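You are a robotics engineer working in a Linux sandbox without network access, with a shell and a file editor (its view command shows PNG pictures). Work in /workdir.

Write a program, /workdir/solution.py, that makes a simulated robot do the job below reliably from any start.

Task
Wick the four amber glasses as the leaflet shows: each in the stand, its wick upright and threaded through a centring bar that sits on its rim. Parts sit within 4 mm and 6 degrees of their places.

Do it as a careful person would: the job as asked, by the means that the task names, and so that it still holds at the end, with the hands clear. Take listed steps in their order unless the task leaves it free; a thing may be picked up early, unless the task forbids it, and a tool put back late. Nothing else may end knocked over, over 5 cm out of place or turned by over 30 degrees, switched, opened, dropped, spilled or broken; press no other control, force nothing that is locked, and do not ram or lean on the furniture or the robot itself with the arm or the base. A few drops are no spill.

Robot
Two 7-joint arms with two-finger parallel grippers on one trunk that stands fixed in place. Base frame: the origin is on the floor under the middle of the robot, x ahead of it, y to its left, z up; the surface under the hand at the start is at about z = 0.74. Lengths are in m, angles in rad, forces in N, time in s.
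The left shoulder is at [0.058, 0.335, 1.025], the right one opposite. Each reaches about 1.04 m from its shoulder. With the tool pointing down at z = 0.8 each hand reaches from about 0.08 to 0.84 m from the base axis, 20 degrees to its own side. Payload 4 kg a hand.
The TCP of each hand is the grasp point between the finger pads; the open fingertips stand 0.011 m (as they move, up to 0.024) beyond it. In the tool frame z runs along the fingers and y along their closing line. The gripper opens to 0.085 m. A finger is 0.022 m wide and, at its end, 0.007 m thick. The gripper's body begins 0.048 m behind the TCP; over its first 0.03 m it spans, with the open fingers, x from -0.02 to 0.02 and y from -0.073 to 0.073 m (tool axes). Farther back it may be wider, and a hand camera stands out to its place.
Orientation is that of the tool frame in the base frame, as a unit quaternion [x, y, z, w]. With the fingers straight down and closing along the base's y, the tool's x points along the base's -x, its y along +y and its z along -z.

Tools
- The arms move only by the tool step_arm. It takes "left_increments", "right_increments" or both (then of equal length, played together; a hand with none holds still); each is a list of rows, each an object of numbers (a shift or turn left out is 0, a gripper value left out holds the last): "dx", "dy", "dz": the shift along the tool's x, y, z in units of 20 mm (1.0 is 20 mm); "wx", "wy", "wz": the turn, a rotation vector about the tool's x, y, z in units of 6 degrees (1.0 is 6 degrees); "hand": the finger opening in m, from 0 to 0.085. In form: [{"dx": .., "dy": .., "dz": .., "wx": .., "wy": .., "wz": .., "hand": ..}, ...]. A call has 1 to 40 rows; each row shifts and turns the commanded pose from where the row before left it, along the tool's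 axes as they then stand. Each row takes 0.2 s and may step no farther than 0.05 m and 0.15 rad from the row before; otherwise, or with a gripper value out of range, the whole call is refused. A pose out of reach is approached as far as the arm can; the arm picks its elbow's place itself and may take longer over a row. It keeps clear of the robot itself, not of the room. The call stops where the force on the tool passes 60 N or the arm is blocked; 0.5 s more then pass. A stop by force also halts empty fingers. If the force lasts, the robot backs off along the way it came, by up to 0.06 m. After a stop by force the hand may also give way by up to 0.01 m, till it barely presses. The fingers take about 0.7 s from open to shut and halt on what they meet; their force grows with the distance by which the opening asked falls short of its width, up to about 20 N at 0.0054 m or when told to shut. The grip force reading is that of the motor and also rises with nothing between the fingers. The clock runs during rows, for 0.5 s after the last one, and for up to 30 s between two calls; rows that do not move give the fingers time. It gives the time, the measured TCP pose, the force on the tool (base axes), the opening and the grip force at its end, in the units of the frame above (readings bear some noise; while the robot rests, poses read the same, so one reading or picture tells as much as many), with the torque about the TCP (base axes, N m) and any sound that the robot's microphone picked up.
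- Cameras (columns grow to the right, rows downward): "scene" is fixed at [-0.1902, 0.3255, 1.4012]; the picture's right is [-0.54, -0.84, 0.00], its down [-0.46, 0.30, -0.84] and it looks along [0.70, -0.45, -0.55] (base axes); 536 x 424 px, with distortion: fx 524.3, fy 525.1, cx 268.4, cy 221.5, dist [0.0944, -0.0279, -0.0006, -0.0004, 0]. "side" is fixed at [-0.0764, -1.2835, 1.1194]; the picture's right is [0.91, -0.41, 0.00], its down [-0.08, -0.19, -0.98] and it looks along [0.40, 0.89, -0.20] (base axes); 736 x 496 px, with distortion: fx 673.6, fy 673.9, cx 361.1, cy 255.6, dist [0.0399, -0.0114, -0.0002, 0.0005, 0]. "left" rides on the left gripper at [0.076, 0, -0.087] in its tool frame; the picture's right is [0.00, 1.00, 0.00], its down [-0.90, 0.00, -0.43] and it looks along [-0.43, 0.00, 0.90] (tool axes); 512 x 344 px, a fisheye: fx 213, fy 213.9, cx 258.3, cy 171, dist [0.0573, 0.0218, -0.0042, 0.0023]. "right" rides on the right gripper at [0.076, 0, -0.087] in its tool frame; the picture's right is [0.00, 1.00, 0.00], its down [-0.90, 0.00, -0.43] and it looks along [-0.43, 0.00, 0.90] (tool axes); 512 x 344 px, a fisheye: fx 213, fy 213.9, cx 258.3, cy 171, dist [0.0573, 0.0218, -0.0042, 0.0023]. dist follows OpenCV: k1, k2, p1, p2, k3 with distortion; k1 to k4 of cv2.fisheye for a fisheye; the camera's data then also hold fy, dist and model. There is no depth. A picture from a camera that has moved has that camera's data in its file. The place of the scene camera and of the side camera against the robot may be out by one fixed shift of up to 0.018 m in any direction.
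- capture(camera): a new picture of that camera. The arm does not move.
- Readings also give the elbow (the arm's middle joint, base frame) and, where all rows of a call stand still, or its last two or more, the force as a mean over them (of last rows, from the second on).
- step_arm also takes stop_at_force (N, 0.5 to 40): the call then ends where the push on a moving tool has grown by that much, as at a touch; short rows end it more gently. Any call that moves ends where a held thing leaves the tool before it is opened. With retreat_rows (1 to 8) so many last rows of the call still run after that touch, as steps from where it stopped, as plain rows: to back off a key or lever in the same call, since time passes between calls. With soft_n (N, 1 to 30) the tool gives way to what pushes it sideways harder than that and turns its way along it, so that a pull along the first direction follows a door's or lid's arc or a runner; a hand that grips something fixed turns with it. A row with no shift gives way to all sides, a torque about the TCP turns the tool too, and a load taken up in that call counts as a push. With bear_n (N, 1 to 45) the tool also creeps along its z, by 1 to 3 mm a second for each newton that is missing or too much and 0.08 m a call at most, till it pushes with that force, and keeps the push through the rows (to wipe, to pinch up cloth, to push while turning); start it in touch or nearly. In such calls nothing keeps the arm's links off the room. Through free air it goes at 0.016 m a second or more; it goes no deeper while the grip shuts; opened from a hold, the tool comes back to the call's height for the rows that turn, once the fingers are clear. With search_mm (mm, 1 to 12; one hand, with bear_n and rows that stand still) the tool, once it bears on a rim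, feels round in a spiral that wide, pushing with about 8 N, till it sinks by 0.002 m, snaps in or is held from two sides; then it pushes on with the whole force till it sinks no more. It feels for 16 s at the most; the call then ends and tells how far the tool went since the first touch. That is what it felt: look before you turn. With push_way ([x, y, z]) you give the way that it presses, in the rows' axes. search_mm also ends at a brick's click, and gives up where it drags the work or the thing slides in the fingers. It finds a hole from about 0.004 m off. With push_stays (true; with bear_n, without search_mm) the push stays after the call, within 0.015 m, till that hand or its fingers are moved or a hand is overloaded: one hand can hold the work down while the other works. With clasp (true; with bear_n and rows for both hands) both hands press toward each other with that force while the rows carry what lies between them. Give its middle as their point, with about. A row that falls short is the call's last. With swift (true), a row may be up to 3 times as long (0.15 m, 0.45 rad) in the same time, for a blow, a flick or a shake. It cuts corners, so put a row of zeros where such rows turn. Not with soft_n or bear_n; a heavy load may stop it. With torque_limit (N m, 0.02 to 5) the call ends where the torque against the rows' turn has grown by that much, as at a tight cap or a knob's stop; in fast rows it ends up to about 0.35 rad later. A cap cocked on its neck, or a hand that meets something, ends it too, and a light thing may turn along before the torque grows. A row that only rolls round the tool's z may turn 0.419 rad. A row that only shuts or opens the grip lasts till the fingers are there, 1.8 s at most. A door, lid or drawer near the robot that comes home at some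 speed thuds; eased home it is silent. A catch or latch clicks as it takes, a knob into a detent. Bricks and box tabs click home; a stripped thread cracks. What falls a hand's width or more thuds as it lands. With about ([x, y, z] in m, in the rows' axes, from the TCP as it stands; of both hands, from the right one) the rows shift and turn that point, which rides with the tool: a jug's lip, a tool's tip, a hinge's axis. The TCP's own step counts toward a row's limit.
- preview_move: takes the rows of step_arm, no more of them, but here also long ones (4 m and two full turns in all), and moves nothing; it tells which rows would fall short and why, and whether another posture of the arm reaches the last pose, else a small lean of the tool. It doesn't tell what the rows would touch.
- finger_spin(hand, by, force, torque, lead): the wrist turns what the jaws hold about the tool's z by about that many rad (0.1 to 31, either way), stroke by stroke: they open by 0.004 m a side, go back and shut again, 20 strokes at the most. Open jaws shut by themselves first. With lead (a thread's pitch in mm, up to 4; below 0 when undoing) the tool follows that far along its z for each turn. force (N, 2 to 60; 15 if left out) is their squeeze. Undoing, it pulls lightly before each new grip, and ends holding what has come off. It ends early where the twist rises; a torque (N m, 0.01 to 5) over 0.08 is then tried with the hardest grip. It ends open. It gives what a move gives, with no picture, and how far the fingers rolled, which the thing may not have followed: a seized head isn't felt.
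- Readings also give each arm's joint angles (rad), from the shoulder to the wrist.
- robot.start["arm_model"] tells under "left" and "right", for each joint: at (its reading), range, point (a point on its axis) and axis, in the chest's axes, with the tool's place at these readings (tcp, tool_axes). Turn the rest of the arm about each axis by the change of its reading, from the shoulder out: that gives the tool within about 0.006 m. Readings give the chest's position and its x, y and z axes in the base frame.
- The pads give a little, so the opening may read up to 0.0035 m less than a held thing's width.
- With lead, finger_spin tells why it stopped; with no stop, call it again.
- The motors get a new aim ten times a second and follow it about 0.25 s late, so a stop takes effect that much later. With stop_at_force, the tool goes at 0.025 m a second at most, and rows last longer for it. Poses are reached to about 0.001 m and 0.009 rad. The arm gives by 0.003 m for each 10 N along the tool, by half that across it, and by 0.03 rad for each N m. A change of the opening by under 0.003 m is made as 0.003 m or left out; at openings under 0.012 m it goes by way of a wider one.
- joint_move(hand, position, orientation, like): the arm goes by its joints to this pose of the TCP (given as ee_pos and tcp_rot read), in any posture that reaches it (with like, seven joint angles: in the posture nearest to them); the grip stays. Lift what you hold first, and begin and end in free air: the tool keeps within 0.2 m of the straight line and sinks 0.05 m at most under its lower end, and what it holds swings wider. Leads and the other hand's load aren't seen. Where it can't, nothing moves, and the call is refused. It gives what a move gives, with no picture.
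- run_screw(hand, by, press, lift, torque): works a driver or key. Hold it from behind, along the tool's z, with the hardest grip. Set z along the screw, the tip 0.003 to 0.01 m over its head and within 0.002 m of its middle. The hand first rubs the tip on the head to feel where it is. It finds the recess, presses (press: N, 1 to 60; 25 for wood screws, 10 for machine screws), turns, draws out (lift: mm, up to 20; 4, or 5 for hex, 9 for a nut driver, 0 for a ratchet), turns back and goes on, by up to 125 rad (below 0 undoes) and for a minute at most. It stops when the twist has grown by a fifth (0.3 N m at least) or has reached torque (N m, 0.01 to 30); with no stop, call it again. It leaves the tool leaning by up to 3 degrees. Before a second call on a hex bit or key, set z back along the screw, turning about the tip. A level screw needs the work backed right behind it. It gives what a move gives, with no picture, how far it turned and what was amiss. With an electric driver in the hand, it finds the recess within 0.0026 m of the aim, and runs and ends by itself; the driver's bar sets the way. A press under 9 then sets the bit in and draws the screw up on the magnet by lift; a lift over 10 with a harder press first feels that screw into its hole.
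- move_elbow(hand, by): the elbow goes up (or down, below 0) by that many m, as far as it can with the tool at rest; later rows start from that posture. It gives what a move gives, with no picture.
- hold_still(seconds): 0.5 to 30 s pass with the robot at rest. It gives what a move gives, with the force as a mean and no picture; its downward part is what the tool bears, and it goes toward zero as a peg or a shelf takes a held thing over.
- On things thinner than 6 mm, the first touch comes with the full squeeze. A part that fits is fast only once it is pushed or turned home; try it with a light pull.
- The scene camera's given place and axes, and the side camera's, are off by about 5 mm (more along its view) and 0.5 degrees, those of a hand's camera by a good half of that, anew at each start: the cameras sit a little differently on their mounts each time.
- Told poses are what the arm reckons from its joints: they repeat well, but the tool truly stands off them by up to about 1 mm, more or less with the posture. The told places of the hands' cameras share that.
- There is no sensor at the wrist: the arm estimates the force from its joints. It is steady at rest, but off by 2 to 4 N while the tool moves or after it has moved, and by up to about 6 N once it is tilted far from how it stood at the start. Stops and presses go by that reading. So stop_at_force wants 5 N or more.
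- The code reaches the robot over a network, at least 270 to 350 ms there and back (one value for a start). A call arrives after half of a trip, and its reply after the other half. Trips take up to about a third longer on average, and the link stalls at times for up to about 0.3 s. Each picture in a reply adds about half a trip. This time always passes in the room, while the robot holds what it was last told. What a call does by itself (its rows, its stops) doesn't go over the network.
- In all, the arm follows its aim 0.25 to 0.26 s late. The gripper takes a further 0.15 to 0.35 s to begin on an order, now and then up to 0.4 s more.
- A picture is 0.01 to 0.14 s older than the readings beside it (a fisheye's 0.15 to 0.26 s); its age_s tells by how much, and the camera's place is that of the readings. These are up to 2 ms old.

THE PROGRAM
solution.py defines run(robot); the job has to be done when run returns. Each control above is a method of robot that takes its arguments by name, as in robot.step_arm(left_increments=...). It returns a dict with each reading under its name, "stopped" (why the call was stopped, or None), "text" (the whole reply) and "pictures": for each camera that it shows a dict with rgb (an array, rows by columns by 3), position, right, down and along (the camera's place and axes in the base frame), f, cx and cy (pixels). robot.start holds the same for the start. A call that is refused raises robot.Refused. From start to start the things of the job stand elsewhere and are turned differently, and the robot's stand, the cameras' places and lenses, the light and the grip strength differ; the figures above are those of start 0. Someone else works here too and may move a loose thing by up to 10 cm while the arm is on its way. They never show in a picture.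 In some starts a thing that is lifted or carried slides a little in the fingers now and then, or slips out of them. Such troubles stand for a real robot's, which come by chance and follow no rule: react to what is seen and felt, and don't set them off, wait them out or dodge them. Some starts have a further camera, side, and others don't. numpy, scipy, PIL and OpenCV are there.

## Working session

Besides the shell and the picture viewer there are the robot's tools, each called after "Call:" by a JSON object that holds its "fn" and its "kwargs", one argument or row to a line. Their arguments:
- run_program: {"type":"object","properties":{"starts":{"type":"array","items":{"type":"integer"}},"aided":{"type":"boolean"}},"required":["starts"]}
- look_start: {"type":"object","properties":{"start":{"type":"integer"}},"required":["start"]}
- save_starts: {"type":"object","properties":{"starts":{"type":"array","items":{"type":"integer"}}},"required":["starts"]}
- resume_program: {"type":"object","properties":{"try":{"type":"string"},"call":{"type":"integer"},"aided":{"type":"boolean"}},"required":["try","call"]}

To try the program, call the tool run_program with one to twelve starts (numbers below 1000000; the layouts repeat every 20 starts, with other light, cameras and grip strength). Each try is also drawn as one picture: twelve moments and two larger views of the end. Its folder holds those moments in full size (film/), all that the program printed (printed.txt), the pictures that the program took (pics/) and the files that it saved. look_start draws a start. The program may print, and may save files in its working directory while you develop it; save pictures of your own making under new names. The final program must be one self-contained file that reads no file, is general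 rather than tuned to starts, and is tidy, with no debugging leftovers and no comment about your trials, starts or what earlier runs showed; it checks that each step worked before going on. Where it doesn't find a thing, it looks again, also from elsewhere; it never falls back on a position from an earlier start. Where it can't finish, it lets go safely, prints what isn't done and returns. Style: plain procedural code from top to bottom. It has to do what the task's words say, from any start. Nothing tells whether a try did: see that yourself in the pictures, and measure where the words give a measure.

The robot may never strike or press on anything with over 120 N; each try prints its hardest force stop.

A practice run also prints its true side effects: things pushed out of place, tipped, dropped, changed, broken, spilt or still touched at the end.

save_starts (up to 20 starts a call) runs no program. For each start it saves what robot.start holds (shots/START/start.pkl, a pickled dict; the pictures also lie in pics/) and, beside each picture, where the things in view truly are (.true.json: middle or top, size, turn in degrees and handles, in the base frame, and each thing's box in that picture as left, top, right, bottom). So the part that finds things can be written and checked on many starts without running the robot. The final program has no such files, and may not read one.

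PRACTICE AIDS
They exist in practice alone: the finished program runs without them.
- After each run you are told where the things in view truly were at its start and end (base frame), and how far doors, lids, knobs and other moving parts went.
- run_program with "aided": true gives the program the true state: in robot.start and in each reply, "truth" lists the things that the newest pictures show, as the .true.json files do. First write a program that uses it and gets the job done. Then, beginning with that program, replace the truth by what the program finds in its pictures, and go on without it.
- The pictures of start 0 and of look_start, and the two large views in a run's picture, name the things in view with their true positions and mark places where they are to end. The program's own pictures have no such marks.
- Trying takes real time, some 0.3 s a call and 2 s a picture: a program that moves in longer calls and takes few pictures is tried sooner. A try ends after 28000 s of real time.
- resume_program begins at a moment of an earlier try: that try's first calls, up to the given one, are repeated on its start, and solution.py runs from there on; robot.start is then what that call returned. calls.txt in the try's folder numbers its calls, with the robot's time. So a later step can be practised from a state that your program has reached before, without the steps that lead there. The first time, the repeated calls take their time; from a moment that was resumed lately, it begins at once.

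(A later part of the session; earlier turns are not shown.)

```bash
cd /workdir/dev; cat p1_vision.py
```

```text
"""Wick four amber glasses: the glasses go into the stand, a wick into each, and a centring bar over each wick.

The right arm does the work and sees with its hand camera. Poses are 4 x 4 matrices in the base frame;
a thing's own frame has its origin in its middle, x along its length and z towards its top.
"""
import cv2
import numpy as np
from numpy.linalg import inv, norm
from scipy.spatial.transform import Rotation

TABLE = 0.74
SIZE = {  # length, width, height, radius of the corners
    "board": (0.8, 0.32, 0.009, 0.001),
    "stand": (0.32, 0.084, 0.028, 0.008),
    "glass": (0.052, 0.052, 0.055, 0.026),
    "wick": (0.02, 0.02, 0.0855, 0.01),
    "bar": (0.064, 0.016, 0.014, 0.003),
}
POCKETS = (-0.117, -0.039, 0.039, 0.117)  # along the stand
SEAT = {"glass": 0.0295, "wick": 0.0508, "bar": 0.059}  # a part's middle over the stand's middle
PARTS = ("glass", "wick", "bar")  # in the leaflet's order
LEAST_MATCH = {"board": 0.3, "stand": 0.25, "glass": 0.35, "wick": 0.28, "bar": 0.33}
SHOULDER = np.array([0.058, -0.335, 1.025])
DOWN = np.diag([-1.0, 1.0, -1.0, 1.0])  # the tool pointing down, its camera on the robot's side
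OPEN = 0.085


# Geometry

def turn(vector):
    return Rotation.from_rotvec(vector).as_matrix()


def spin(x=0.0, y=0.0, z=0.0):
    """Pose turned by so many degrees about z, then about its own y and x."""
    return frame(axes=Rotation.from_euler("ZYX", (z, y, x), degrees=True).as_matrix())


def frame(place=(0, 0, 0), axes=np.eye(3)):
    pose = np.eye(4)
    pose[:3, :3], pose[:3, 3] = axes, place
    return pose


def nudge(six):
    return frame(six[:3], turn(six[3:]))


def raised(pose, by):
    return frame((0, 0, by)) @ pose


def carry(pose, points):
    return np.asarray(points, float) @ pose[:3, :3].T + pose[:3, 3]


def tilt(pose):
    return np.degrees(np.arccos(np.clip(pose[2, 2], -1, 1)))


def heading(pose):
    return np.degrees(np.arctan2(pose[1, 0], pose[0, 0]))


def ramp(values, low, high):
    return np.clip((values - low) / (high - low), 0, 1)


def grid(low, high, step, z):
    x, y = np.meshgrid(np.arange(low[0], high[0], step), np.arange(low[1], high[1], step), indexing="ij")
    return np.dstack([x, y, np.full_like(x, z)])


def circle(radius, centre=(0, 0, 0), count=48):
    angles = (np.arange(count) + 0.5) * 2 * np.pi / count
    return np.column_stack([np.cos(angles), np.sin(angles), 0 * angles]) * radius + centre


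def footprint(kind, z, grow=0.0):
    """Corner points of a thing's level section, grown on all sides."""
    length, width, _, corner = SIZE[kind]
    corner = max(corner + grow, 0.001)
    points = circle(corner, (0, 0, z), 32)
    points[:, :2] += np.sign(points[:, :2]) * (np.array([length, width]) / 2 + grow - corner)
    return points


def spread(corners, count):
    """Evenly spaced points round a closed polygon, and its directions there."""
    sides = np.roll(corners, -1, axis=0) - corners
    lengths = norm(sides, axis=1)
    at = (np.arange(count) + 0.5) / count * lengths.sum()
    side = np.searchsorted(np.cumsum(lengths), at)
    ways = sides[side] / lengths[side, None]
    return corners[side] + ways * (at - (np.cumsum(lengths) - lengths)[side])[:, None], ways


def surface(kind):
    """Points on a thing's skin."""
    length, width, height, _ = SIZE[kind]
    if kind == "wick":
        return np.vstack([np.linspace((0, 0, -height / 2), (0, 0, height / 2), 18), circle(0.01, (0, 0, -0.042), 12)])
    if kind == "stand":
        return np.vstack([spread(footprint(kind, z, grow), 80)[0] for z, grow in ((-0.014, 0), (0.014, 0), (0.014, -0.02))])
    return np.vstack([spread(footprint(kind, z), 28)[0] for z in np.linspace(-0.5, 0.5, 2 + int(height / 0.02)) * height])


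def gap(kind, pose, points):
    """Distance of points from a thing, below zero inside it."""
    length, width, height, corner = SIZE[kind]
    local = np.abs(carry(inv(pose), points)) - (length / 2 - corner, width / 2 - corner, height / 2)
    around = norm(np.maximum(local[..., :2], 0), axis=-1) + np.minimum(local[..., :2].max(-1), 0) - corner
    above = local[..., 2]
    return np.hypot(np.maximum(around, 0), np.maximum(above, 0)) + np.minimum(np.maximum(around, above), 0)


# Pictures

def pixels(view, points):
    """Fisheye pixels of points given in the camera's frame."""
    off = np.hypot(points[..., 0], points[..., 1]) + 1e-12
    angle = np.arctan2(off, points[..., 2])
    scale = angle * np.polyval(view["lens"], angle ** 2) / off
    return view["middle"] + view["focal"] * points[..., :2] * scale[..., None]


def project(view, points):
    return pixels(view, carry(inv(view["pose"]), points))


def sample(image, uv, smooth=cv2.INTER_LINEAR):
    flat = np.asarray(uv, np.float32).reshape(-1, uv.shape[-2], 2)
    return cv2.remap(image, flat, None, smooth).reshape(uv.shape[:-1] + image.shape[2:])


def make_view(picture, mount):
    """A picture with colours relative to the blue board's, and how far each pixel's sight is clear:
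    not at all where the black fingers are."""
    axes = np.column_stack([picture[key] for key in ("right", "down", "along")])
    view = {"pose": frame(picture["position"], Rotation.from_matrix(axes).as_matrix()) @ mount,
            "focal": np.array([picture["f"], picture["fy"]]), "middle": np.array([picture["cx"], picture["cy"]]),
            "lens": np.r_[picture["dist"][::-1], 1]}
    rgb = cv2.GaussianBlur(picture["rgb"].astype(np.float32), (0, 0), 0.6)
    ground = sample(rgb, project(view, grid((0.25, -0.6), (0.65, 0.3), 0.01, TABLE))).reshape(-1, 3) + 1
    ground = ground[ground.min(1) >= 0.45 * np.percentile(ground.min(1), 95)]
    blueness = ground[:, 2] / ground[:, 0]
    view["colour"] = rgb / np.median(ground[blueness >= np.percentile(blueness, 65)], axis=0)
    black = (view["colour"].max(2) < 0.42).astype(np.uint8)
    view["clear"] = 1 - cv2.dilate(cv2.erode(black, np.ones((9, 9))), np.ones((13, 13))).astype(np.float32)
    return view


def without(view, things):
    """The view with what lies behind these things masked out."""
    clear = view["clear"].copy()
    for thing in things:
        hull = cv2.convexHull(project(view, carry(thing["pose"], surface(thing["kind"]))).astype(np.int32))
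        screen = cv2.fillConvexPoly(np.ones_like(clear), hull, norm((thing["pose"] - view["pose"])[:3, 3]))
        clear = np.minimum(clear, cv2.erode(screen, np.ones((5, 5))))
    return dict(view, clear=clear)


def paleness(colour):
    """1 for the wick's white and anything bluer, 0 for wood and amber."""
    return ramp((colour[..., 0] - colour[..., 2]) / (colour[..., 0] + colour[..., 2] + 0.01), 0.46, 0.36)


def evidence(kind, view):
    """How much each pixel looks like this kind of thing, from 0 to 1."""
    colour = view["colour"]
    red, green, blue = cv2.split(colour / (colour.sum(2, keepdims=True) + 0.2))
    if kind == "wick":
        warmth, light = ((layer - cv2.medianBlur(np.clip(layer, 0, 255).astype(np.uint8), 27)).astype(np.float32)
                         for layer in (60 + 400 * (red - blue), 100 * colour[..., 1]))
        off_board = 1 - cv2.dilate(evidence("board", view), np.ones((9, 9)))
        return np.maximum(ramp(np.abs(warmth), 5, 12), ramp(np.abs(light), 6, 16) * off_board) * paleness(colour)
    pink = ramp(red + blue - 2 * green, 0.07, 0.15) * ramp(red - green, 0.05, 0.1) * ramp(blue - green, -0.02, 0.0)
    return {"bar": pink,
            "glass": ramp(red - green, 0.045, 0.08) * ramp(colour[..., 1], 0.95, 0.8) * (1 - pink),
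            "stand": ramp(red - blue, 0.09, 0.16) * ramp(green - blue, 0.04, 0.08),
            "board": ramp(np.abs(red - blue) + np.abs(green - blue), 0.09, 0.05)}[kind]


def contrast(cue, inner, outer):
    """How clearly two colours differ in the way that the cue names; 1 is plain to see."""
    if cue == "any":
        return 5 * norm(inner - outer, axis=-1)
    if cue in ("amber", "hollow"):
        inner, outer = (12 * (c[..., 0] - c[..., 2]) / (c[..., 0] + c[..., 2] + 0.1) - 1.2 * c.sum(-1)
                        for c in (inner, outer))
        return inner - outer if cue == "amber" else outer - inner
    return (inner - outer) @ {"warm": (4, 0, -4), "dark": (-3, -3, -3), "pink": (3.5, -7, 3.5), "blue": (-6, -1, 3)}[cue]


# Fitting a thing's edges to pictures

def line(points, cue, width=0.0):
    """A mark to look for: an edge through these points or, given a width, a stripe."""
    ways = np.gradient(points, axis=0)
    return points, ways / norm(ways, axis=1)[:, None], points.mean(0), cue, width


def outline(sections, eye, cue, count):
    """The mark that the outline of a convex body makes as seen from the eye."""
    body = np.vstack(sections)
    rays = body - eye
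    axes = np.linalg.svd(rays.mean(0)[None])[2]
    flat = rays @ axes[1:].T / np.abs(rays @ axes[0])[:, None]
    hull = cv2.convexHull((flat * 1000).astype(np.float32), returnPoints=False)[:, 0]
    return *spread(body[hull], count), body.mean(0), cue, 0.0


def marks(kind, eye):
    """The marks that a thing shows to an eye, all in the thing's own frame."""
    if kind == "board":
        return [(*spread(footprint(kind, 0.0045), 160), np.zeros(3), "blue", 0.0)]
    if kind == "stand":
        pockets = [line(circle(0.026, (x, 0, 0.012)), "dark") for x in POCKETS]
        return [outline([footprint(kind, z, -0.0004) for z in (-0.014, 0.014)], eye, "warm", 200)] + pockets
    if kind == "glass":
        rim, lip, foot = circle(0.0258, (0, 0, 0.0273)), circle(0.0233, (0, 0, 0.0273)), circle(0.0234, (0, 0, -0.0275))
        if eye[2] > 0.05:
            return [line(rim, "amber"), line(lip, "hollow"), outline([rim, foot], eye, "any", 40)]
        return [outline([rim, foot], eye, "amber", 100)]
    if kind == "bar":
        slab = outline([footprint(kind, z, -0.00015) for z in (-0.002, 0.0068)], eye, "pink", 70)
        hole = circle(0.0022, (0, 0, 0.007), 20) if eye[2] > 0 else circle(0.0052, (0, 0, -0.002), 20)
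        return [slab, line(hole, "dark")] if abs(eye[2]) > 0.3 * norm(eye) else [slab]
    rod = line(np.linspace((0, 0, -0.03), (0, 0, 0.041), 30), "any", 0.003)
    return [rod, line(circle(0.01, (0, 0, -0.042), 24), "any")]


def trace(view, seen, mark, reach):
    """Seek a mark up to reach pixels to both sides of where the pose seen by the camera puts it."""
    points, ways, inside, cue, width = mark
    placed = carry(seen, points)
    uv = pixels(view, placed)
    across = (pixels(view, carry(seen, points + 1e-4 * ways)) - uv)[:, ::-1] * (1, -1)
    across /= norm(across, axis=1)[:, None] + 1e-12
    across[np.sum(across * (uv - pixels(view, carry(seen, inside))), axis=1) < 0] *= -1
    steps = np.arange(-reach, reach + 0.01, 0.25)

    def colours(shift):
        spots = uv[:, None] + across[:, None] * (steps[:, None] + np.reshape(shift, (-1, 1, 1)))
        return sample(view["colour"], spots, cv2.INTER_CUBIC)

    if width:
        half = np.maximum(0.5 * width * view["focal"][0] / norm(placed, axis=1), 0.7)
        core = (colours(-0.4 * half) + colours(0.4 * half)) / 2
        left, right = core - colours(-half - 1), core - colours(half + 1)
        answer = 5 * np.minimum(norm(left, axis=-1), norm(right, axis=-1)) * (np.sum(left * right, axis=-1) > 0)
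        answer *= paleness(core)
    else:
        answer = contrast(cue, colours(-0.8), colours(0.8))
    best = np.argmax(answer * (1 - 0.3 * (steps / reach) ** 2), axis=1)
    inner = np.clip(best, 1, len(steps) - 2)
    before, peak, after = (answer[np.arange(len(uv)), inner + k] for k in (-1, 0, 1))
    fraction = np.clip(0.5 * (before - after) / np.minimum(before - 2 * peak + after, -1e-6), -1, 1)
    found = uv + across * (steps[inner] + 0.25 * fraction)[:, None]
    clear = np.minimum(*(sample(view["clear"], spots, cv2.INTER_NEAREST) for spots in (uv, found))) > norm(placed, axis=1)
    return points, found, across, np.clip(peak - 0.15, 0, 1) * (best == inner) * clear, clear


def fit(kind, views, guess, slack, reaches=(7, 5, 4, 3, 2, 1.5)):
    """Refine a pose until the thing's marks lie on the pictures' edges.

    slack is how far the guess may be out: three shifts and three turns in the thing's frame, and
    perhaps six more for the camera's mount. Gives the pose, the share of marks met and the mount.
    """
    slack = np.r_[slack, np.zeros(12 - len(slack))]
    free, change = np.flatnonzero(slack), np.zeros(12)

    def seen(change):
        mount, pose = nudge(change[6:]), guess @ nudge(change[:6])
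        return [inv(view["pose"] @ mount) @ pose for view in views]

    def misses(change):
        return np.concatenate([np.sum((pixels(view, carry(pose, points)) - found) * across, axis=1)
                               for view, pose, (points, found, across, _, _) in zip(views, seen(change), traces)])

    for reach in reaches:
        traces = []
        for view, pose in zip(views, seen(change)):
            traced = [trace(view, pose, mark, reach) for mark in marks(kind, inv(pose)[:3, 3])]
            traces.append([np.concatenate(column) for column in zip(*traced)])
        strength, clear = (np.concatenate([traced[k] for traced in traces]) for k in (3, 4))
        miss = misses(change)
        slope = np.column_stack([(misses(change + 1e-5 * np.eye(12)[k]) - miss) / 1e-5 for k in free])
        step = np.zeros(len(free))
        for _ in range(6):
            weight = strength / (1 + ((miss + slope @ step) / (0.3 * reach)) ** 2) ** 2
            step = -np.linalg.solve(slope.T * weight @ slope + np.diag(slack[free] ** -2.0),
                                    slope.T @ (weight * miss) + change[free] / slack[free] ** 2)
        change[free] += step
    met = strength @ np.exp(-((miss + slope @ step) / 0.8) ** 2) / max(clear.sum(), 0.4 * len(clear) / len(views))
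    return guess @ nudge(change[:6]), met, nudge(change[6:])


# Finding things

def rests(kind, floor, leans=()):
    """Rough poses, with the foot over the origin, in which a thing may rest on a floor at this height; a wick at these leans."""
    middle = frame((0, 0, SIZE[kind][2] / 2))
    if kind == "wick":
        poses = [spin(y=lean, z=way) @ middle
                 for lean in leans for way in np.arange(0, 360, 360 / (1 + 0.75 * lean))]
        return [raised(pose, floor - carry(pose, surface(kind))[:, 2].min()) for pose in poses]
    return [raised(middle, floor) @ spin(z=way)
            for way in range(0, 180, {"board": 2, "stand": 3, "glass": 180, "bar": 10}[kind])]


def likelihood(kind, views, low, high, step, poses):
    """For each spot of a grid, how well the views' colours bear out the best of the poses, and which that is."""
    if kind == "wick":
        inside = np.linspace((0, 0, -0.042), (0, 0, 0.038), 14)
        outside = np.vstack([inside[3::2] + (0, side, 0) for side in (-0.007, 0.007)]
                            + [np.linspace((0, 0, 0.05), (0, 0, 0.065), 6)])
    else:
        heights = {"board": [0.004], "stand": [0.012], "glass": [-0.01, 0.012], "bar": [0.002]}[kind]
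        margin = {"board": 0.012, "stand": 0.008, "glass": 0.011, "bar": 0.005}[kind]
        inside, outside = (np.vstack([spread(footprint(kind, z, grow), 32 // len(heights))[0] for z in heights])
                           for grow in (-margin, 1.3 * margin))
    points = np.vstack([inside, outside])
    weights = np.r_[np.full(len(inside), 1 / len(inside)), np.full(len(outside), -0.5 / len(outside))]
    border = int(max(np.abs(carry(pose, points)[:, :2]).max() for pose in poses) / step) + 2
    masks = [np.dstack([evidence(kind, view), np.ones_like(view["clear"])]) * (view["clear"] == 1)[..., None]
             for view in views]
    layers, best, which = {}, -1.0, 0
    for number, pose in enumerate(poses):
        score = 0.0
        for (x, y, z), weight in zip(carry(pose, points), weights):
            level = round(z / 0.002)
            if level not in layers:
                spots = grid(low - border * step, high + border * step, step, level * 0.002)
                total = sum(sample(mask, project(view, spots)) for view, mask in zip(views, masks))
                layers[level] = total[..., 0] / np.maximum(total[..., 1], min(len(views), 1.5))
            layer, row, column = layers[level], border + round(x / step), border + round(y / step)
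            score = score + float(weight) * layer[row:row + len(layer) - 2 * border,
                                                  column:column + layer.shape[1] - 2 * border]
        best, which = np.maximum(best, score), np.where(score > best, number, which)
    return best, which


def bar_signs(views, pose):
    """A little extra match for a bar's pose if the lugs are pink and the top, where it shows, is plain."""
    lugs = carry(pose, [(x, y, -0.0055) for x in (-0.021, 0.021) for y in (-0.003, 0.003)])
    top = carry(pose, [[(side * x, y, 0.007) for x in np.arange(0.003, 0.027, 0.0015)]
                       for side in (-1, 1) for y in (-0.0035, 0.0035)])
    pink, plain = [], []
    for view in views:
        eye = carry(inv(pose), view["pose"][:3, 3])
        light = sample(view["colour"], project(view, top)).sum(-1) + 0.01
        pink.append(sample(evidence("bar", view), project(view, lugs)).mean())
        plain.append((eye[2] > 0.7 * norm(eye)) * (1 - 2 * ramp(np.abs(np.diff(light, 2)).mean() / light.mean(), 0.02, 0.05)))
    return 0.1 * min(pink) + 0.08 * np.mean(plain)


def settle(kind, views, rough):
    """The best pose of a thing near a rough one, whichever side it has up, and its match."""
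    if kind in ("board", "stand"):
        return fit(kind, views, rough, (0.02, 0.02, 0, 0, 0, 0.05), (10, 8, 6, 4, 3, 2, 1.5))[:2]
    views = sorted(views, key=lambda view: norm(view["pose"][:3, 3] - rough[:3, 3]))[:4]
    sides = {"glass": [spin()] + [spin(y=lean, z=way) for lean, step in ((25, 60), (90, 30))
                                  for way in range(0, 360, step)],
             "wick": [spin()] if tilt(rough) < 60 else [spin(), spin(y=169)],
             "bar": [raised(spin(x=roll) @ frame((0, 0, -0.002)), 0.002) for roll in (0, 180, 55, -55, 90, -90)]}[kind]
    slack = {"glass": (0.01, 0.01, 0.01, 0.2, 0.2, 0), "wick": (0.005, 0.005, 0.002, 0.1, 0.1, 0),
             "bar": (0.01, 0.01, 0.01, 0.03, 0.15, 0.2)}[kind]
    fits = []
    for side in sides:
        pose, match, _ = fit(kind, views, rough @ side, slack)
        fits.append((match + (bar_signs(views, pose) if kind == "bar" else 0.15 * pose[2, 2]), match, pose))
        if kind == "glass" and match > 0.55 and tilt(pose) < 5:
            break
    note("settle", kind, fits)  #DBG
    _, match, pose = max(fits, key=lambda entry: entry[0])
    return pose, match


def find(kind, views, middle, half, poses, most, others=()):
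    """Poses of the things of a kind, at most so many, in a rectangle and clear of the other things."""
    step = {"board": 0.01, "stand": 0.005, "glass": 0.004, "bar": 0.003, "wick": 0.0015}[kind]
    low, high = np.subtract(middle[:2], half), np.add(middle[:2], half)
    if kind == "wick":
        views = [without(view, others) for view in views]
    score, which = likelihood(kind, views, low, high, step, poses)
    centres = np.array(poses)[which, :3, 3]
    centres[..., :2] += low + step * np.dstack(np.indices(score.shape))
    for other in others:
        score[gap(other["kind"], other["pose"], centres) < 0.004] = 0
    found = []
    for _ in range(2 * most + 3):
        peak = np.unravel_index(np.argmax(score), score.shape)
        if score[peak] < 0.3 or len(found) == most:
            break
        rough = frame(centres[peak], poses[which[peak]][:3, :3])
        pose, match = settle(kind, views, rough)
        note("find", kind, float(score[peak]), match, pose)  #DBG
        score[gap(kind, rough, centres) < 0.005] = 0
        known = found + [other["pose"] for other in others if other["kind"] == kind]
        if match > LEAST_MATCH[kind] and all(gap(kind, other, pose[:3, 3]) > 0.003 for other in known):
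            score[gap(kind, pose, centres) < 0.005] = 0
            found.append(pose)
    return found
```

```bash
cd /workdir/dev; sed -n 1,330p p2_motion.py
```

```text
# What is known: world["things"] lists each thing's kind, pose, pocket and whether it sits in its place

def new_thing(kind, pose, pocket=None, sits=False):
    return {"kind": kind, "pose": pose, "pocket": pocket, "sits": sits}


def things_of(world, *kinds):
    return [thing for thing in world["things"] if thing["kind"] in kinds]


def forget(world, things):
    world["things"] = [known for known in world["things"] if all(known is not thing for thing in things)]


def seat(world, kind, pocket):
    """Where a part belongs; a bar lies across the stand."""
    return things_of(world, "stand")[0]["pose"] @ frame((POCKETS[pocket], 0, SEAT[kind])) @ spin(z=90)


def aim(world, kind, pocket):
    """Where to set a part: a glass has a little play in its pocket, so its wick and bar meet it halfway."""
    place = seat(world, kind, pocket)
    for glass in things_of(world, "glass"):
        if kind != "glass" and glass["pocket"] == pocket:
            place[:2, 3] = (place[:2, 3] + glass["pose"][:2, 3]) / 2
    return place


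def in_stand(world):
    return [thing for thing in world["things"] if thing["pocket"] is not None]


def missing(world):
    placed = [(thing["kind"], thing["pocket"]) for thing in world["things"] if thing["sits"]]
    return [(kind, pocket) for kind in PARTS for pocket in range(4) if (kind, pocket) not in placed]


def floor_under(world, points):
    """Height of the table, the board or the stand under these points."""
    floor = np.full(points.shape[:-1], TABLE)
    for thing in things_of(world, "board", "stand"):
        middle = thing["pose"][2, 3]
        over = gap(thing["kind"], thing["pose"], points * (1, 1, 0) + (0, 0, middle)) < 0.001
        floor[over] = np.maximum(floor[over], middle + SIZE[thing["kind"]][2] / 2)
    return floor


def obstacles(world, near, but=None):
    """Points on the things that stand on the board near some places."""
    skins = [carry(thing["pose"], surface(thing["kind"])) for thing in things_of(world, "stand", *PARTS) if thing is not but]
    points = np.vstack(skins + [np.zeros((0, 3))])
    inside = (points > near.min(0) - 0.3) & (points < near.max(0) + 0.3)
    return points[inside.all(1)]


# The hand's shape and the arm's reach

def hand(world):
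    readings = world["readings"]
    return frame(readings["right_ee_pos"], Rotation.from_quat(readings["right_tcp_rot"]).as_matrix())


def fingertip(opening):
    return np.interp(opening, (0, 0.04, 0.064, OPEN), (0.024, 0.0226, 0.018, 0.011))


def hand_boxes(narrow, wide):
    """Low and high corners of boxes that hold the hand's one half at any opening between two."""
    tip, back, inner, outer = fingertip(narrow), fingertip(wide), narrow / 2, wide / 2
    return np.array([[(-0.011, inner, back - 0.02), (0.011, outer + 0.008, tip)],
                     [(-0.011, inner, back - 0.038), (0.011, outer + 0.013, tip - 0.02)],
                     [(-0.016, inner, back - 0.06), (0.016, outer + 0.031, tip - 0.038)],
                     [(-0.025, -0.075, -0.08), (0.025, 0.075, -0.046)],
                     [(-0.05, -0.065, -0.37), (0.05, 0.065, -0.078)],
                     [(0.03, -0.03, -0.13), (0.1, 0.03, -0.07)]])


def hand_corners(tools, boxes):
    corners = [(x, side * y, z) for box in boxes for x in box[:, 0] for y in box[:, 1] for z in box[:, 2] for side in (1, -1)]
    return np.array(corners) @ tools[:, :3, :3].transpose(0, 2, 1) + tools[:, None, :3, 3]


def clearances(world, tools, boxes, but=None):
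    """For each tool pose, the hand's distance from the floor and from the things."""
    corners = hand_corners(tools, boxes)
    local = (obstacles(world, tools[:, :3, 3], but) - tools[:, None, :3, 3]) @ tools[:, :3, :3]
    local[..., 1] = np.abs(local[..., 1])
    rooms = [np.maximum(low - local, local - high).max(2).min(1, initial=1) for low, high in boxes]
    return (corners[..., 2] - floor_under(world, corners)).min(1), np.min(rooms, axis=0)


def posture(tools):
    """Tool poses as the arm has to take them: lean (a rotation vector), turn about the vertical,
    the last joint's roll from the middle of its range, and the wrist's place from the shoulder."""
    rotation = Rotation.from_matrix((tools @ DOWN)[..., :3, :3])
    wrist = tools[..., :3, 3] - 0.31 * tools[..., :3, 2] - SHOULDER
    middle = np.arctan2(wrist[..., 1], wrist[..., 0]) - 2.6
    quat = rotation.as_quat()
    roll = (2 * np.arctan2(quat[..., 2], quat[..., 3]) - middle + np.pi) % (2 * np.pi) - np.pi
    lean = rotation * Rotation.from_rotvec(np.multiply.outer(middle + roll, (0, 0, -1)))
    return lean.as_rotvec(), middle + roll, roll, wrist


def strain(world, tools, boxes):
    """How awkward tool poses are: for the arm, and for being near the leaflet behind the board."""
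    lean, yaw, roll, wrist = posture(tools)
    lean, span = norm(lean, axis=1), norm(wrist, axis=1)
    twist = np.abs(roll) + 0.5 * lean
    cost = (lean ** 2 + 0.5 * ramp(span, 0.63, 0.71) + 0.5 * ramp(span, 0.32, 0.26) + 0.5 * ramp(twist, 2.2, 2.75)
            + 0.04 * np.abs(yaw - posture(hand(world))[1]))
    for board in things_of(world, "board"):
        corners = hand_corners(tools, boxes)
        back = carry(board["pose"], footprint("board", 0))[:, 0].max()
        cost += 3 * ramp((corners[..., 0] - 0.3 * (corners[..., 2] - TABLE)).max(1), back + 0.02, back + 0.12)
    return np.where((span > 0.26) & (span < 0.71) & (twist < 2.75) & (lean < 1.2) & (wrist[:, 0] > 0.11), cost, np.inf)


# Moving

def path(start, goal, step):
    """Poses on the way from one to another; it bends round the shoulder where the arm cannot fold so tightly."""
    leans, yaws, _, _ = posture(np.array([start, goal]))
    shift, lean, yaw = goal[:3, 3] - start[:3, 3], leans[1] - leans[0], yaws[1] - yaws[0]
    count = int(max((norm(shift) + 0.2 * norm(lean)) / step, (abs(yaw) + norm(lean)) / 0.14)) + 1
    poses = np.array([frame(start[:3, 3] + share * shift,
                            turn(leans[0] + share * lean) @ turn((0, 0, yaws[0] + share * yaw))) @ DOWN
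                      for share in np.arange(count + 1) / count])
    wrist = posture(poses)[3]
    fold = np.sqrt(np.maximum(0.255 ** 2 - wrist[:, 2] ** 2, 0)) / norm(wrist[:, :2], axis=1)
    poses[1:, :2, 3] += (wrist[:, :2] * np.maximum(fold - 1, 0)[:, None])[1:]
    return poses


def play(robot, world, rows, **stops):
    """Play rows on the right arm. Gives True after a touch that was asked for; any other stop is trouble."""
    for first in range(0, len(rows), 40):
        world["readings"] = robot.step_arm(right_increments=rows[first:first + 40], **stops)
        note("play", world, len(rows), stops)  #DBG
        stopped = world["readings"]["stopped"]
        if stopped and "left the tool" in stopped:
            world["held"] = None
        if stopped and "as was asked" not in stopped:
            raise RuntimeError(stopped)
        if stopped:
            return True
    return False


def move(robot, world, goal, opening=None, touch=None):
    """Move the tool to a pose; with touch, slowly and only until it meets that force. Gives whether it did."""
    poses, rows = path(hand(world), goal, 0.004 if touch else 0.028), []
    for step in inv(poses[:-1]) @ poses[1:]:
        units = np.r_[step[:3, 3] / 0.02, Rotation.from_matrix(step[:3, :3]).as_rotvec(degrees=True) / 6]
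        rows.append(dict(zip(("dx", "dy", "dz", "wx", "wy", "wz"), units.tolist())))
    if opening is not None:
        rows[0]["hand"] = opening
    note("goal", goal)  #DBG
    touched = play(robot, world, rows, stop_at_force=touch) if touch else play(robot, world, rows + [{"dx": 0.0}] * 2)
    off = inv(goal) @ hand(world)
    if not touched and (norm(off[:3, 3]) > 0.006 or Rotation.from_matrix(off[:3, :3]).magnitude() > 0.06):
        raise RuntimeError("the arm fell short of its goal")
    return touched


def set_fingers(robot, world, opening):
    play(robot, world, [{"dx": 0.0, "hand": float(opening)}] * 3)


def go_home(robot, world):
    """Bring the arm into its usual posture, high over the table."""
    move(robot, world, raised(hand(world), max(1.03 - hand(world)[2, 3], 0)))
    for place in ([0.45, -0.42, 1.07], [0.42, -0.2, 1.07], [0.36, -0.55, 1.07]):
        try:
            world["readings"] = robot.joint_move(hand="right", position=place, orientation=[1, 0, 0, 0],
                                                 like=[-0.2, 0.3, 0, 1.5, 0, 1.35, 0.2])
            return
        except robot.Refused:
            continue


def wrist_is_flipped(world):
    return abs(world["readings"]["right_joint angles"][4]) > 2


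def is_clear(world, tools, boxes):
    """Whether the hand, and what it holds, pass the things at these poses with room to spare."""
    if np.min(clearances(world, tools, boxes)) < 0.012:
        return False
    if world["held"] is None:
        return True
    kind, points = world["held"]["kind"], obstacles(world, tools[:, :3, 3])
    for pose in raised(tools @ world["held"]["pose"], -0.012):
        skin = carry(pose, surface(kind))
        if min((skin[:, 2] - floor_under(world, skin)).min(), gap(kind, pose, points).min(initial=1)) < 0.01:
            return False
    return True


def hover(robot, world, goal, opening=None):
    """Rise as far as it takes to pass over the things, and go to a goal or straight above it."""
    start, width = hand(world), world["readings"]["right_width"]
    boxes = hand_boxes(*sorted((width, opening or width)))
    for height in np.arange(min(start[2, 3], goal[2, 3]), 1.06, 0.008):
        up, over = (raised(pose, max(height - pose[2, 3], 0)) for pose in (start, goal))
        if is_clear(world, path(up, over, 0.015), boxes):
            break
    if up[2, 3] > start[2, 3]:
        move(robot, world, up)
    move(robot, world, over, opening)


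# Looking

def snap(robot):
    return robot.capture(camera="right")["pictures"]["right"]


def look_at(robot, world, place, yaws, distance=0.08):
    """A picture of a place from above, with the open hand turned about as one of the yaws says."""
    if wrist_is_flipped(world):
        go_home(robot, world)
    away = np.degrees(np.arctan2(*(place - SHOULDER)[1::-1]))
    tools, costs = [], []
    for yaw in yaws:
        for off in (0, -20, 20, -45, 45):
            for lean in (0, -15, 15, -30, 30, -45):
                for back in (0, 0.025, 0.05, 0.08):
                    tools.append(frame(place) @ spin(y=lean, z=away) @ spin(z=yaw + off - away) @ DOWN
                                 @ frame((0, 0, -distance - back)))
                    costs.append(abs(off) / 40 + 8 * back)
    tools, boxes = np.array(tools), hand_boxes(OPEN, OPEN)
    costs += strain(world, tools, boxes) + 100 * (np.min(clearances(world, tools, boxes), axis=0) < 0.015)
    if costs.min() > 100:
        raise RuntimeError("a place is out of the hand's sight")
    hover(robot, world, tools[np.argmin(costs)], OPEN)
    return snap(robot)


def two_views(robot, world, place, yaw):
    """Views of a place with the hand along a yaw, or against it, and then across it."""
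    return [make_view(look_at(robot, world, place, (way, way + 180)), world["mount"]) for way in (yaw, yaw + 90)]


def move_stand(world, pose):
    """Note a new pose of the stand, and take what is in it along."""
    for stand in things_of(world, "stand"):
        for thing in in_stand(world) + [stand]:
            thing["pose"] = pose @ inv(stand["pose"]) @ thing["pose"]


def calibrate(robot, world):
    """Find where the stand is and how the camera truly sits on the hand, from five views of the stand."""
    guess = things_of(world, "stand")[0]["pose"]
    views = []
    for yaw, lean in ((180, 0), (-90, 0), (-90, 25), (-30, 0), (-30, -25)):
        hover(robot, world, frame((*guess[:2, 3], 0.88)) @ spin(y=lean, z=yaw) @ DOWN)
        views.append(without(make_view(snap(robot), np.eye(4)), in_stand(world)))
    slack = [0.01, 0.01, 0.0005, 0, 0, 0.05] + [0.004] * 3 + [0.007] * 3
    pose, match, mount = fit("stand", views, guess, slack, (8, 6, 5, 4, 3, 2, 2, 1.5, 1.5))
    note("calibrate", match, pose, mount)  #DBG
    if match < 0.4:
        raise RuntimeError("the stand is not where it was seen")
    move_stand(world, pose)
    world["mount"], world["calibrated"] = mount, True


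def check_stand(world, views, limit):
    """Make sure that the stand has not been moved by more than a limit."""
    guess = things_of(world, "stand")[0]["pose"]
    views = [without(view, in_stand(world)) for view in views]
    pose, match, _ = fit("stand", views, guess, (0.002, 0.002, 0, 0, 0, 0.01))
    note("stand", match, pose)  #DBG
    off = inv(guess) @ pose
    if match < LEAST_MATCH["stand"] or norm(off[:3, 3]) > limit or abs(heading(off)) > 500 * limit:
        world["calibrated"] = False
        raise RuntimeError("the stand is not where it was seen")


def sits_right(world, kind, pocket, pose, limit):
    """Whether a part is upright and within a limit of its place, both in the stand and in its glass."""
    place, middle = seat(world, kind, pocket), aim(world, kind, pocket)
    aside = max(norm((pose - axis)[:2, 3]) for axis in (place, 2 * middle - place))
    turned = abs((heading(inv(place) @ pose) + 90) % 180 - 90) if kind == "bar" else 0
    return aside < limit and abs(pose[2, 3] - place[2, 3]) < 0.003 and tilt(pose) < 4.5 and turned < 4.5


def inspect(robot, world, pocket, limit=0.0033):
    """Look into a pocket from two sides, and note what is there and whether it sits right."""
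    yaw = heading(things_of(world, "stand")[0]["pose"])
    yaw += 90 * round((np.degrees(posture(hand(world))[1]) - yaw) / 90)
    middle = seat(world, "bar", pocket)[:3, 3]
    both = views = two_views(robot, world, middle, yaw)
    forget(world, [thing for thing in things_of(world, *PARTS) if norm((thing["pose"][:3, 3] - middle)[:2]) < 0.03])
    for kind, play in (("glass", 0.025), ("bar", 0.025), ("wick", 0.014)):
        place, half = aim(world, kind, pocket), SIZE[kind][2] / 2
        pose, match = settle(kind, views, place)
        if match < max(LEAST_MATCH[kind], 0.35):
            poses = rests(kind, place[2, 3] - half, (0, 12, 20, 28, 36))
            pose = (find(kind, views, middle, 0.8 * play, poses, 1) + [None])[0]
        note("inspect", world, kind, pocket, match, pose, place)  #DBG
        if pose is not None and all(norm((carry(pose, (0, 0, z)) - middle)[:2]) < reach
                                    for z, reach in ((-half, play), (0, 0.023))):
            world["things"].append(new_thing(kind, pose, pocket, sits_right(world, kind, pocket, pose, limit)))
            if kind == "bar":
                views = [without(view, world["things"][-1:]) for view in views]
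        elif kind == "glass":
            break
    check_stand(world, both, 0.002)


def survey(robot, world, attempt):
    """Find the board, the stand and all parts anew, from other places at each attempt."""
    pictures = []
    for number, y in enumerate(np.linspace(-0.52, 0.2, 6) + 0.03 * (attempt % 3 - 1)):
        place = np.array([0.38 + 0.12 * ((number + attempt) % 2), y, TABLE])
        pictures.append(look_at(robot, world, place, [(180, 180, -90)[attempt % 3]], 0.24))
    views = [without(make_view(picture, world["mount"]), in_stand(world)) for picture in pictures]
    on_board = TABLE + SIZE["board"][2]
    found = [pose for kind, floor in (("board", TABLE), ("stand", on_board))
             for pose in find(kind, views, (0.47, -0.15), (0.22, 0.3), rests(kind, floor), 1)]
    if len(found) < 2:
        raise RuntimeError("the stand on its board is not in sight")
    board, stand = found
    if world["calibrated"] and norm((stand - things_of(world, "stand")[0]["pose"])[:3, 3]) < 0.006:
        stand = things_of(world, "stand")[0]["pose"]
    else:
        world["calibrated"] = False
    move_stand(world, stand)
```

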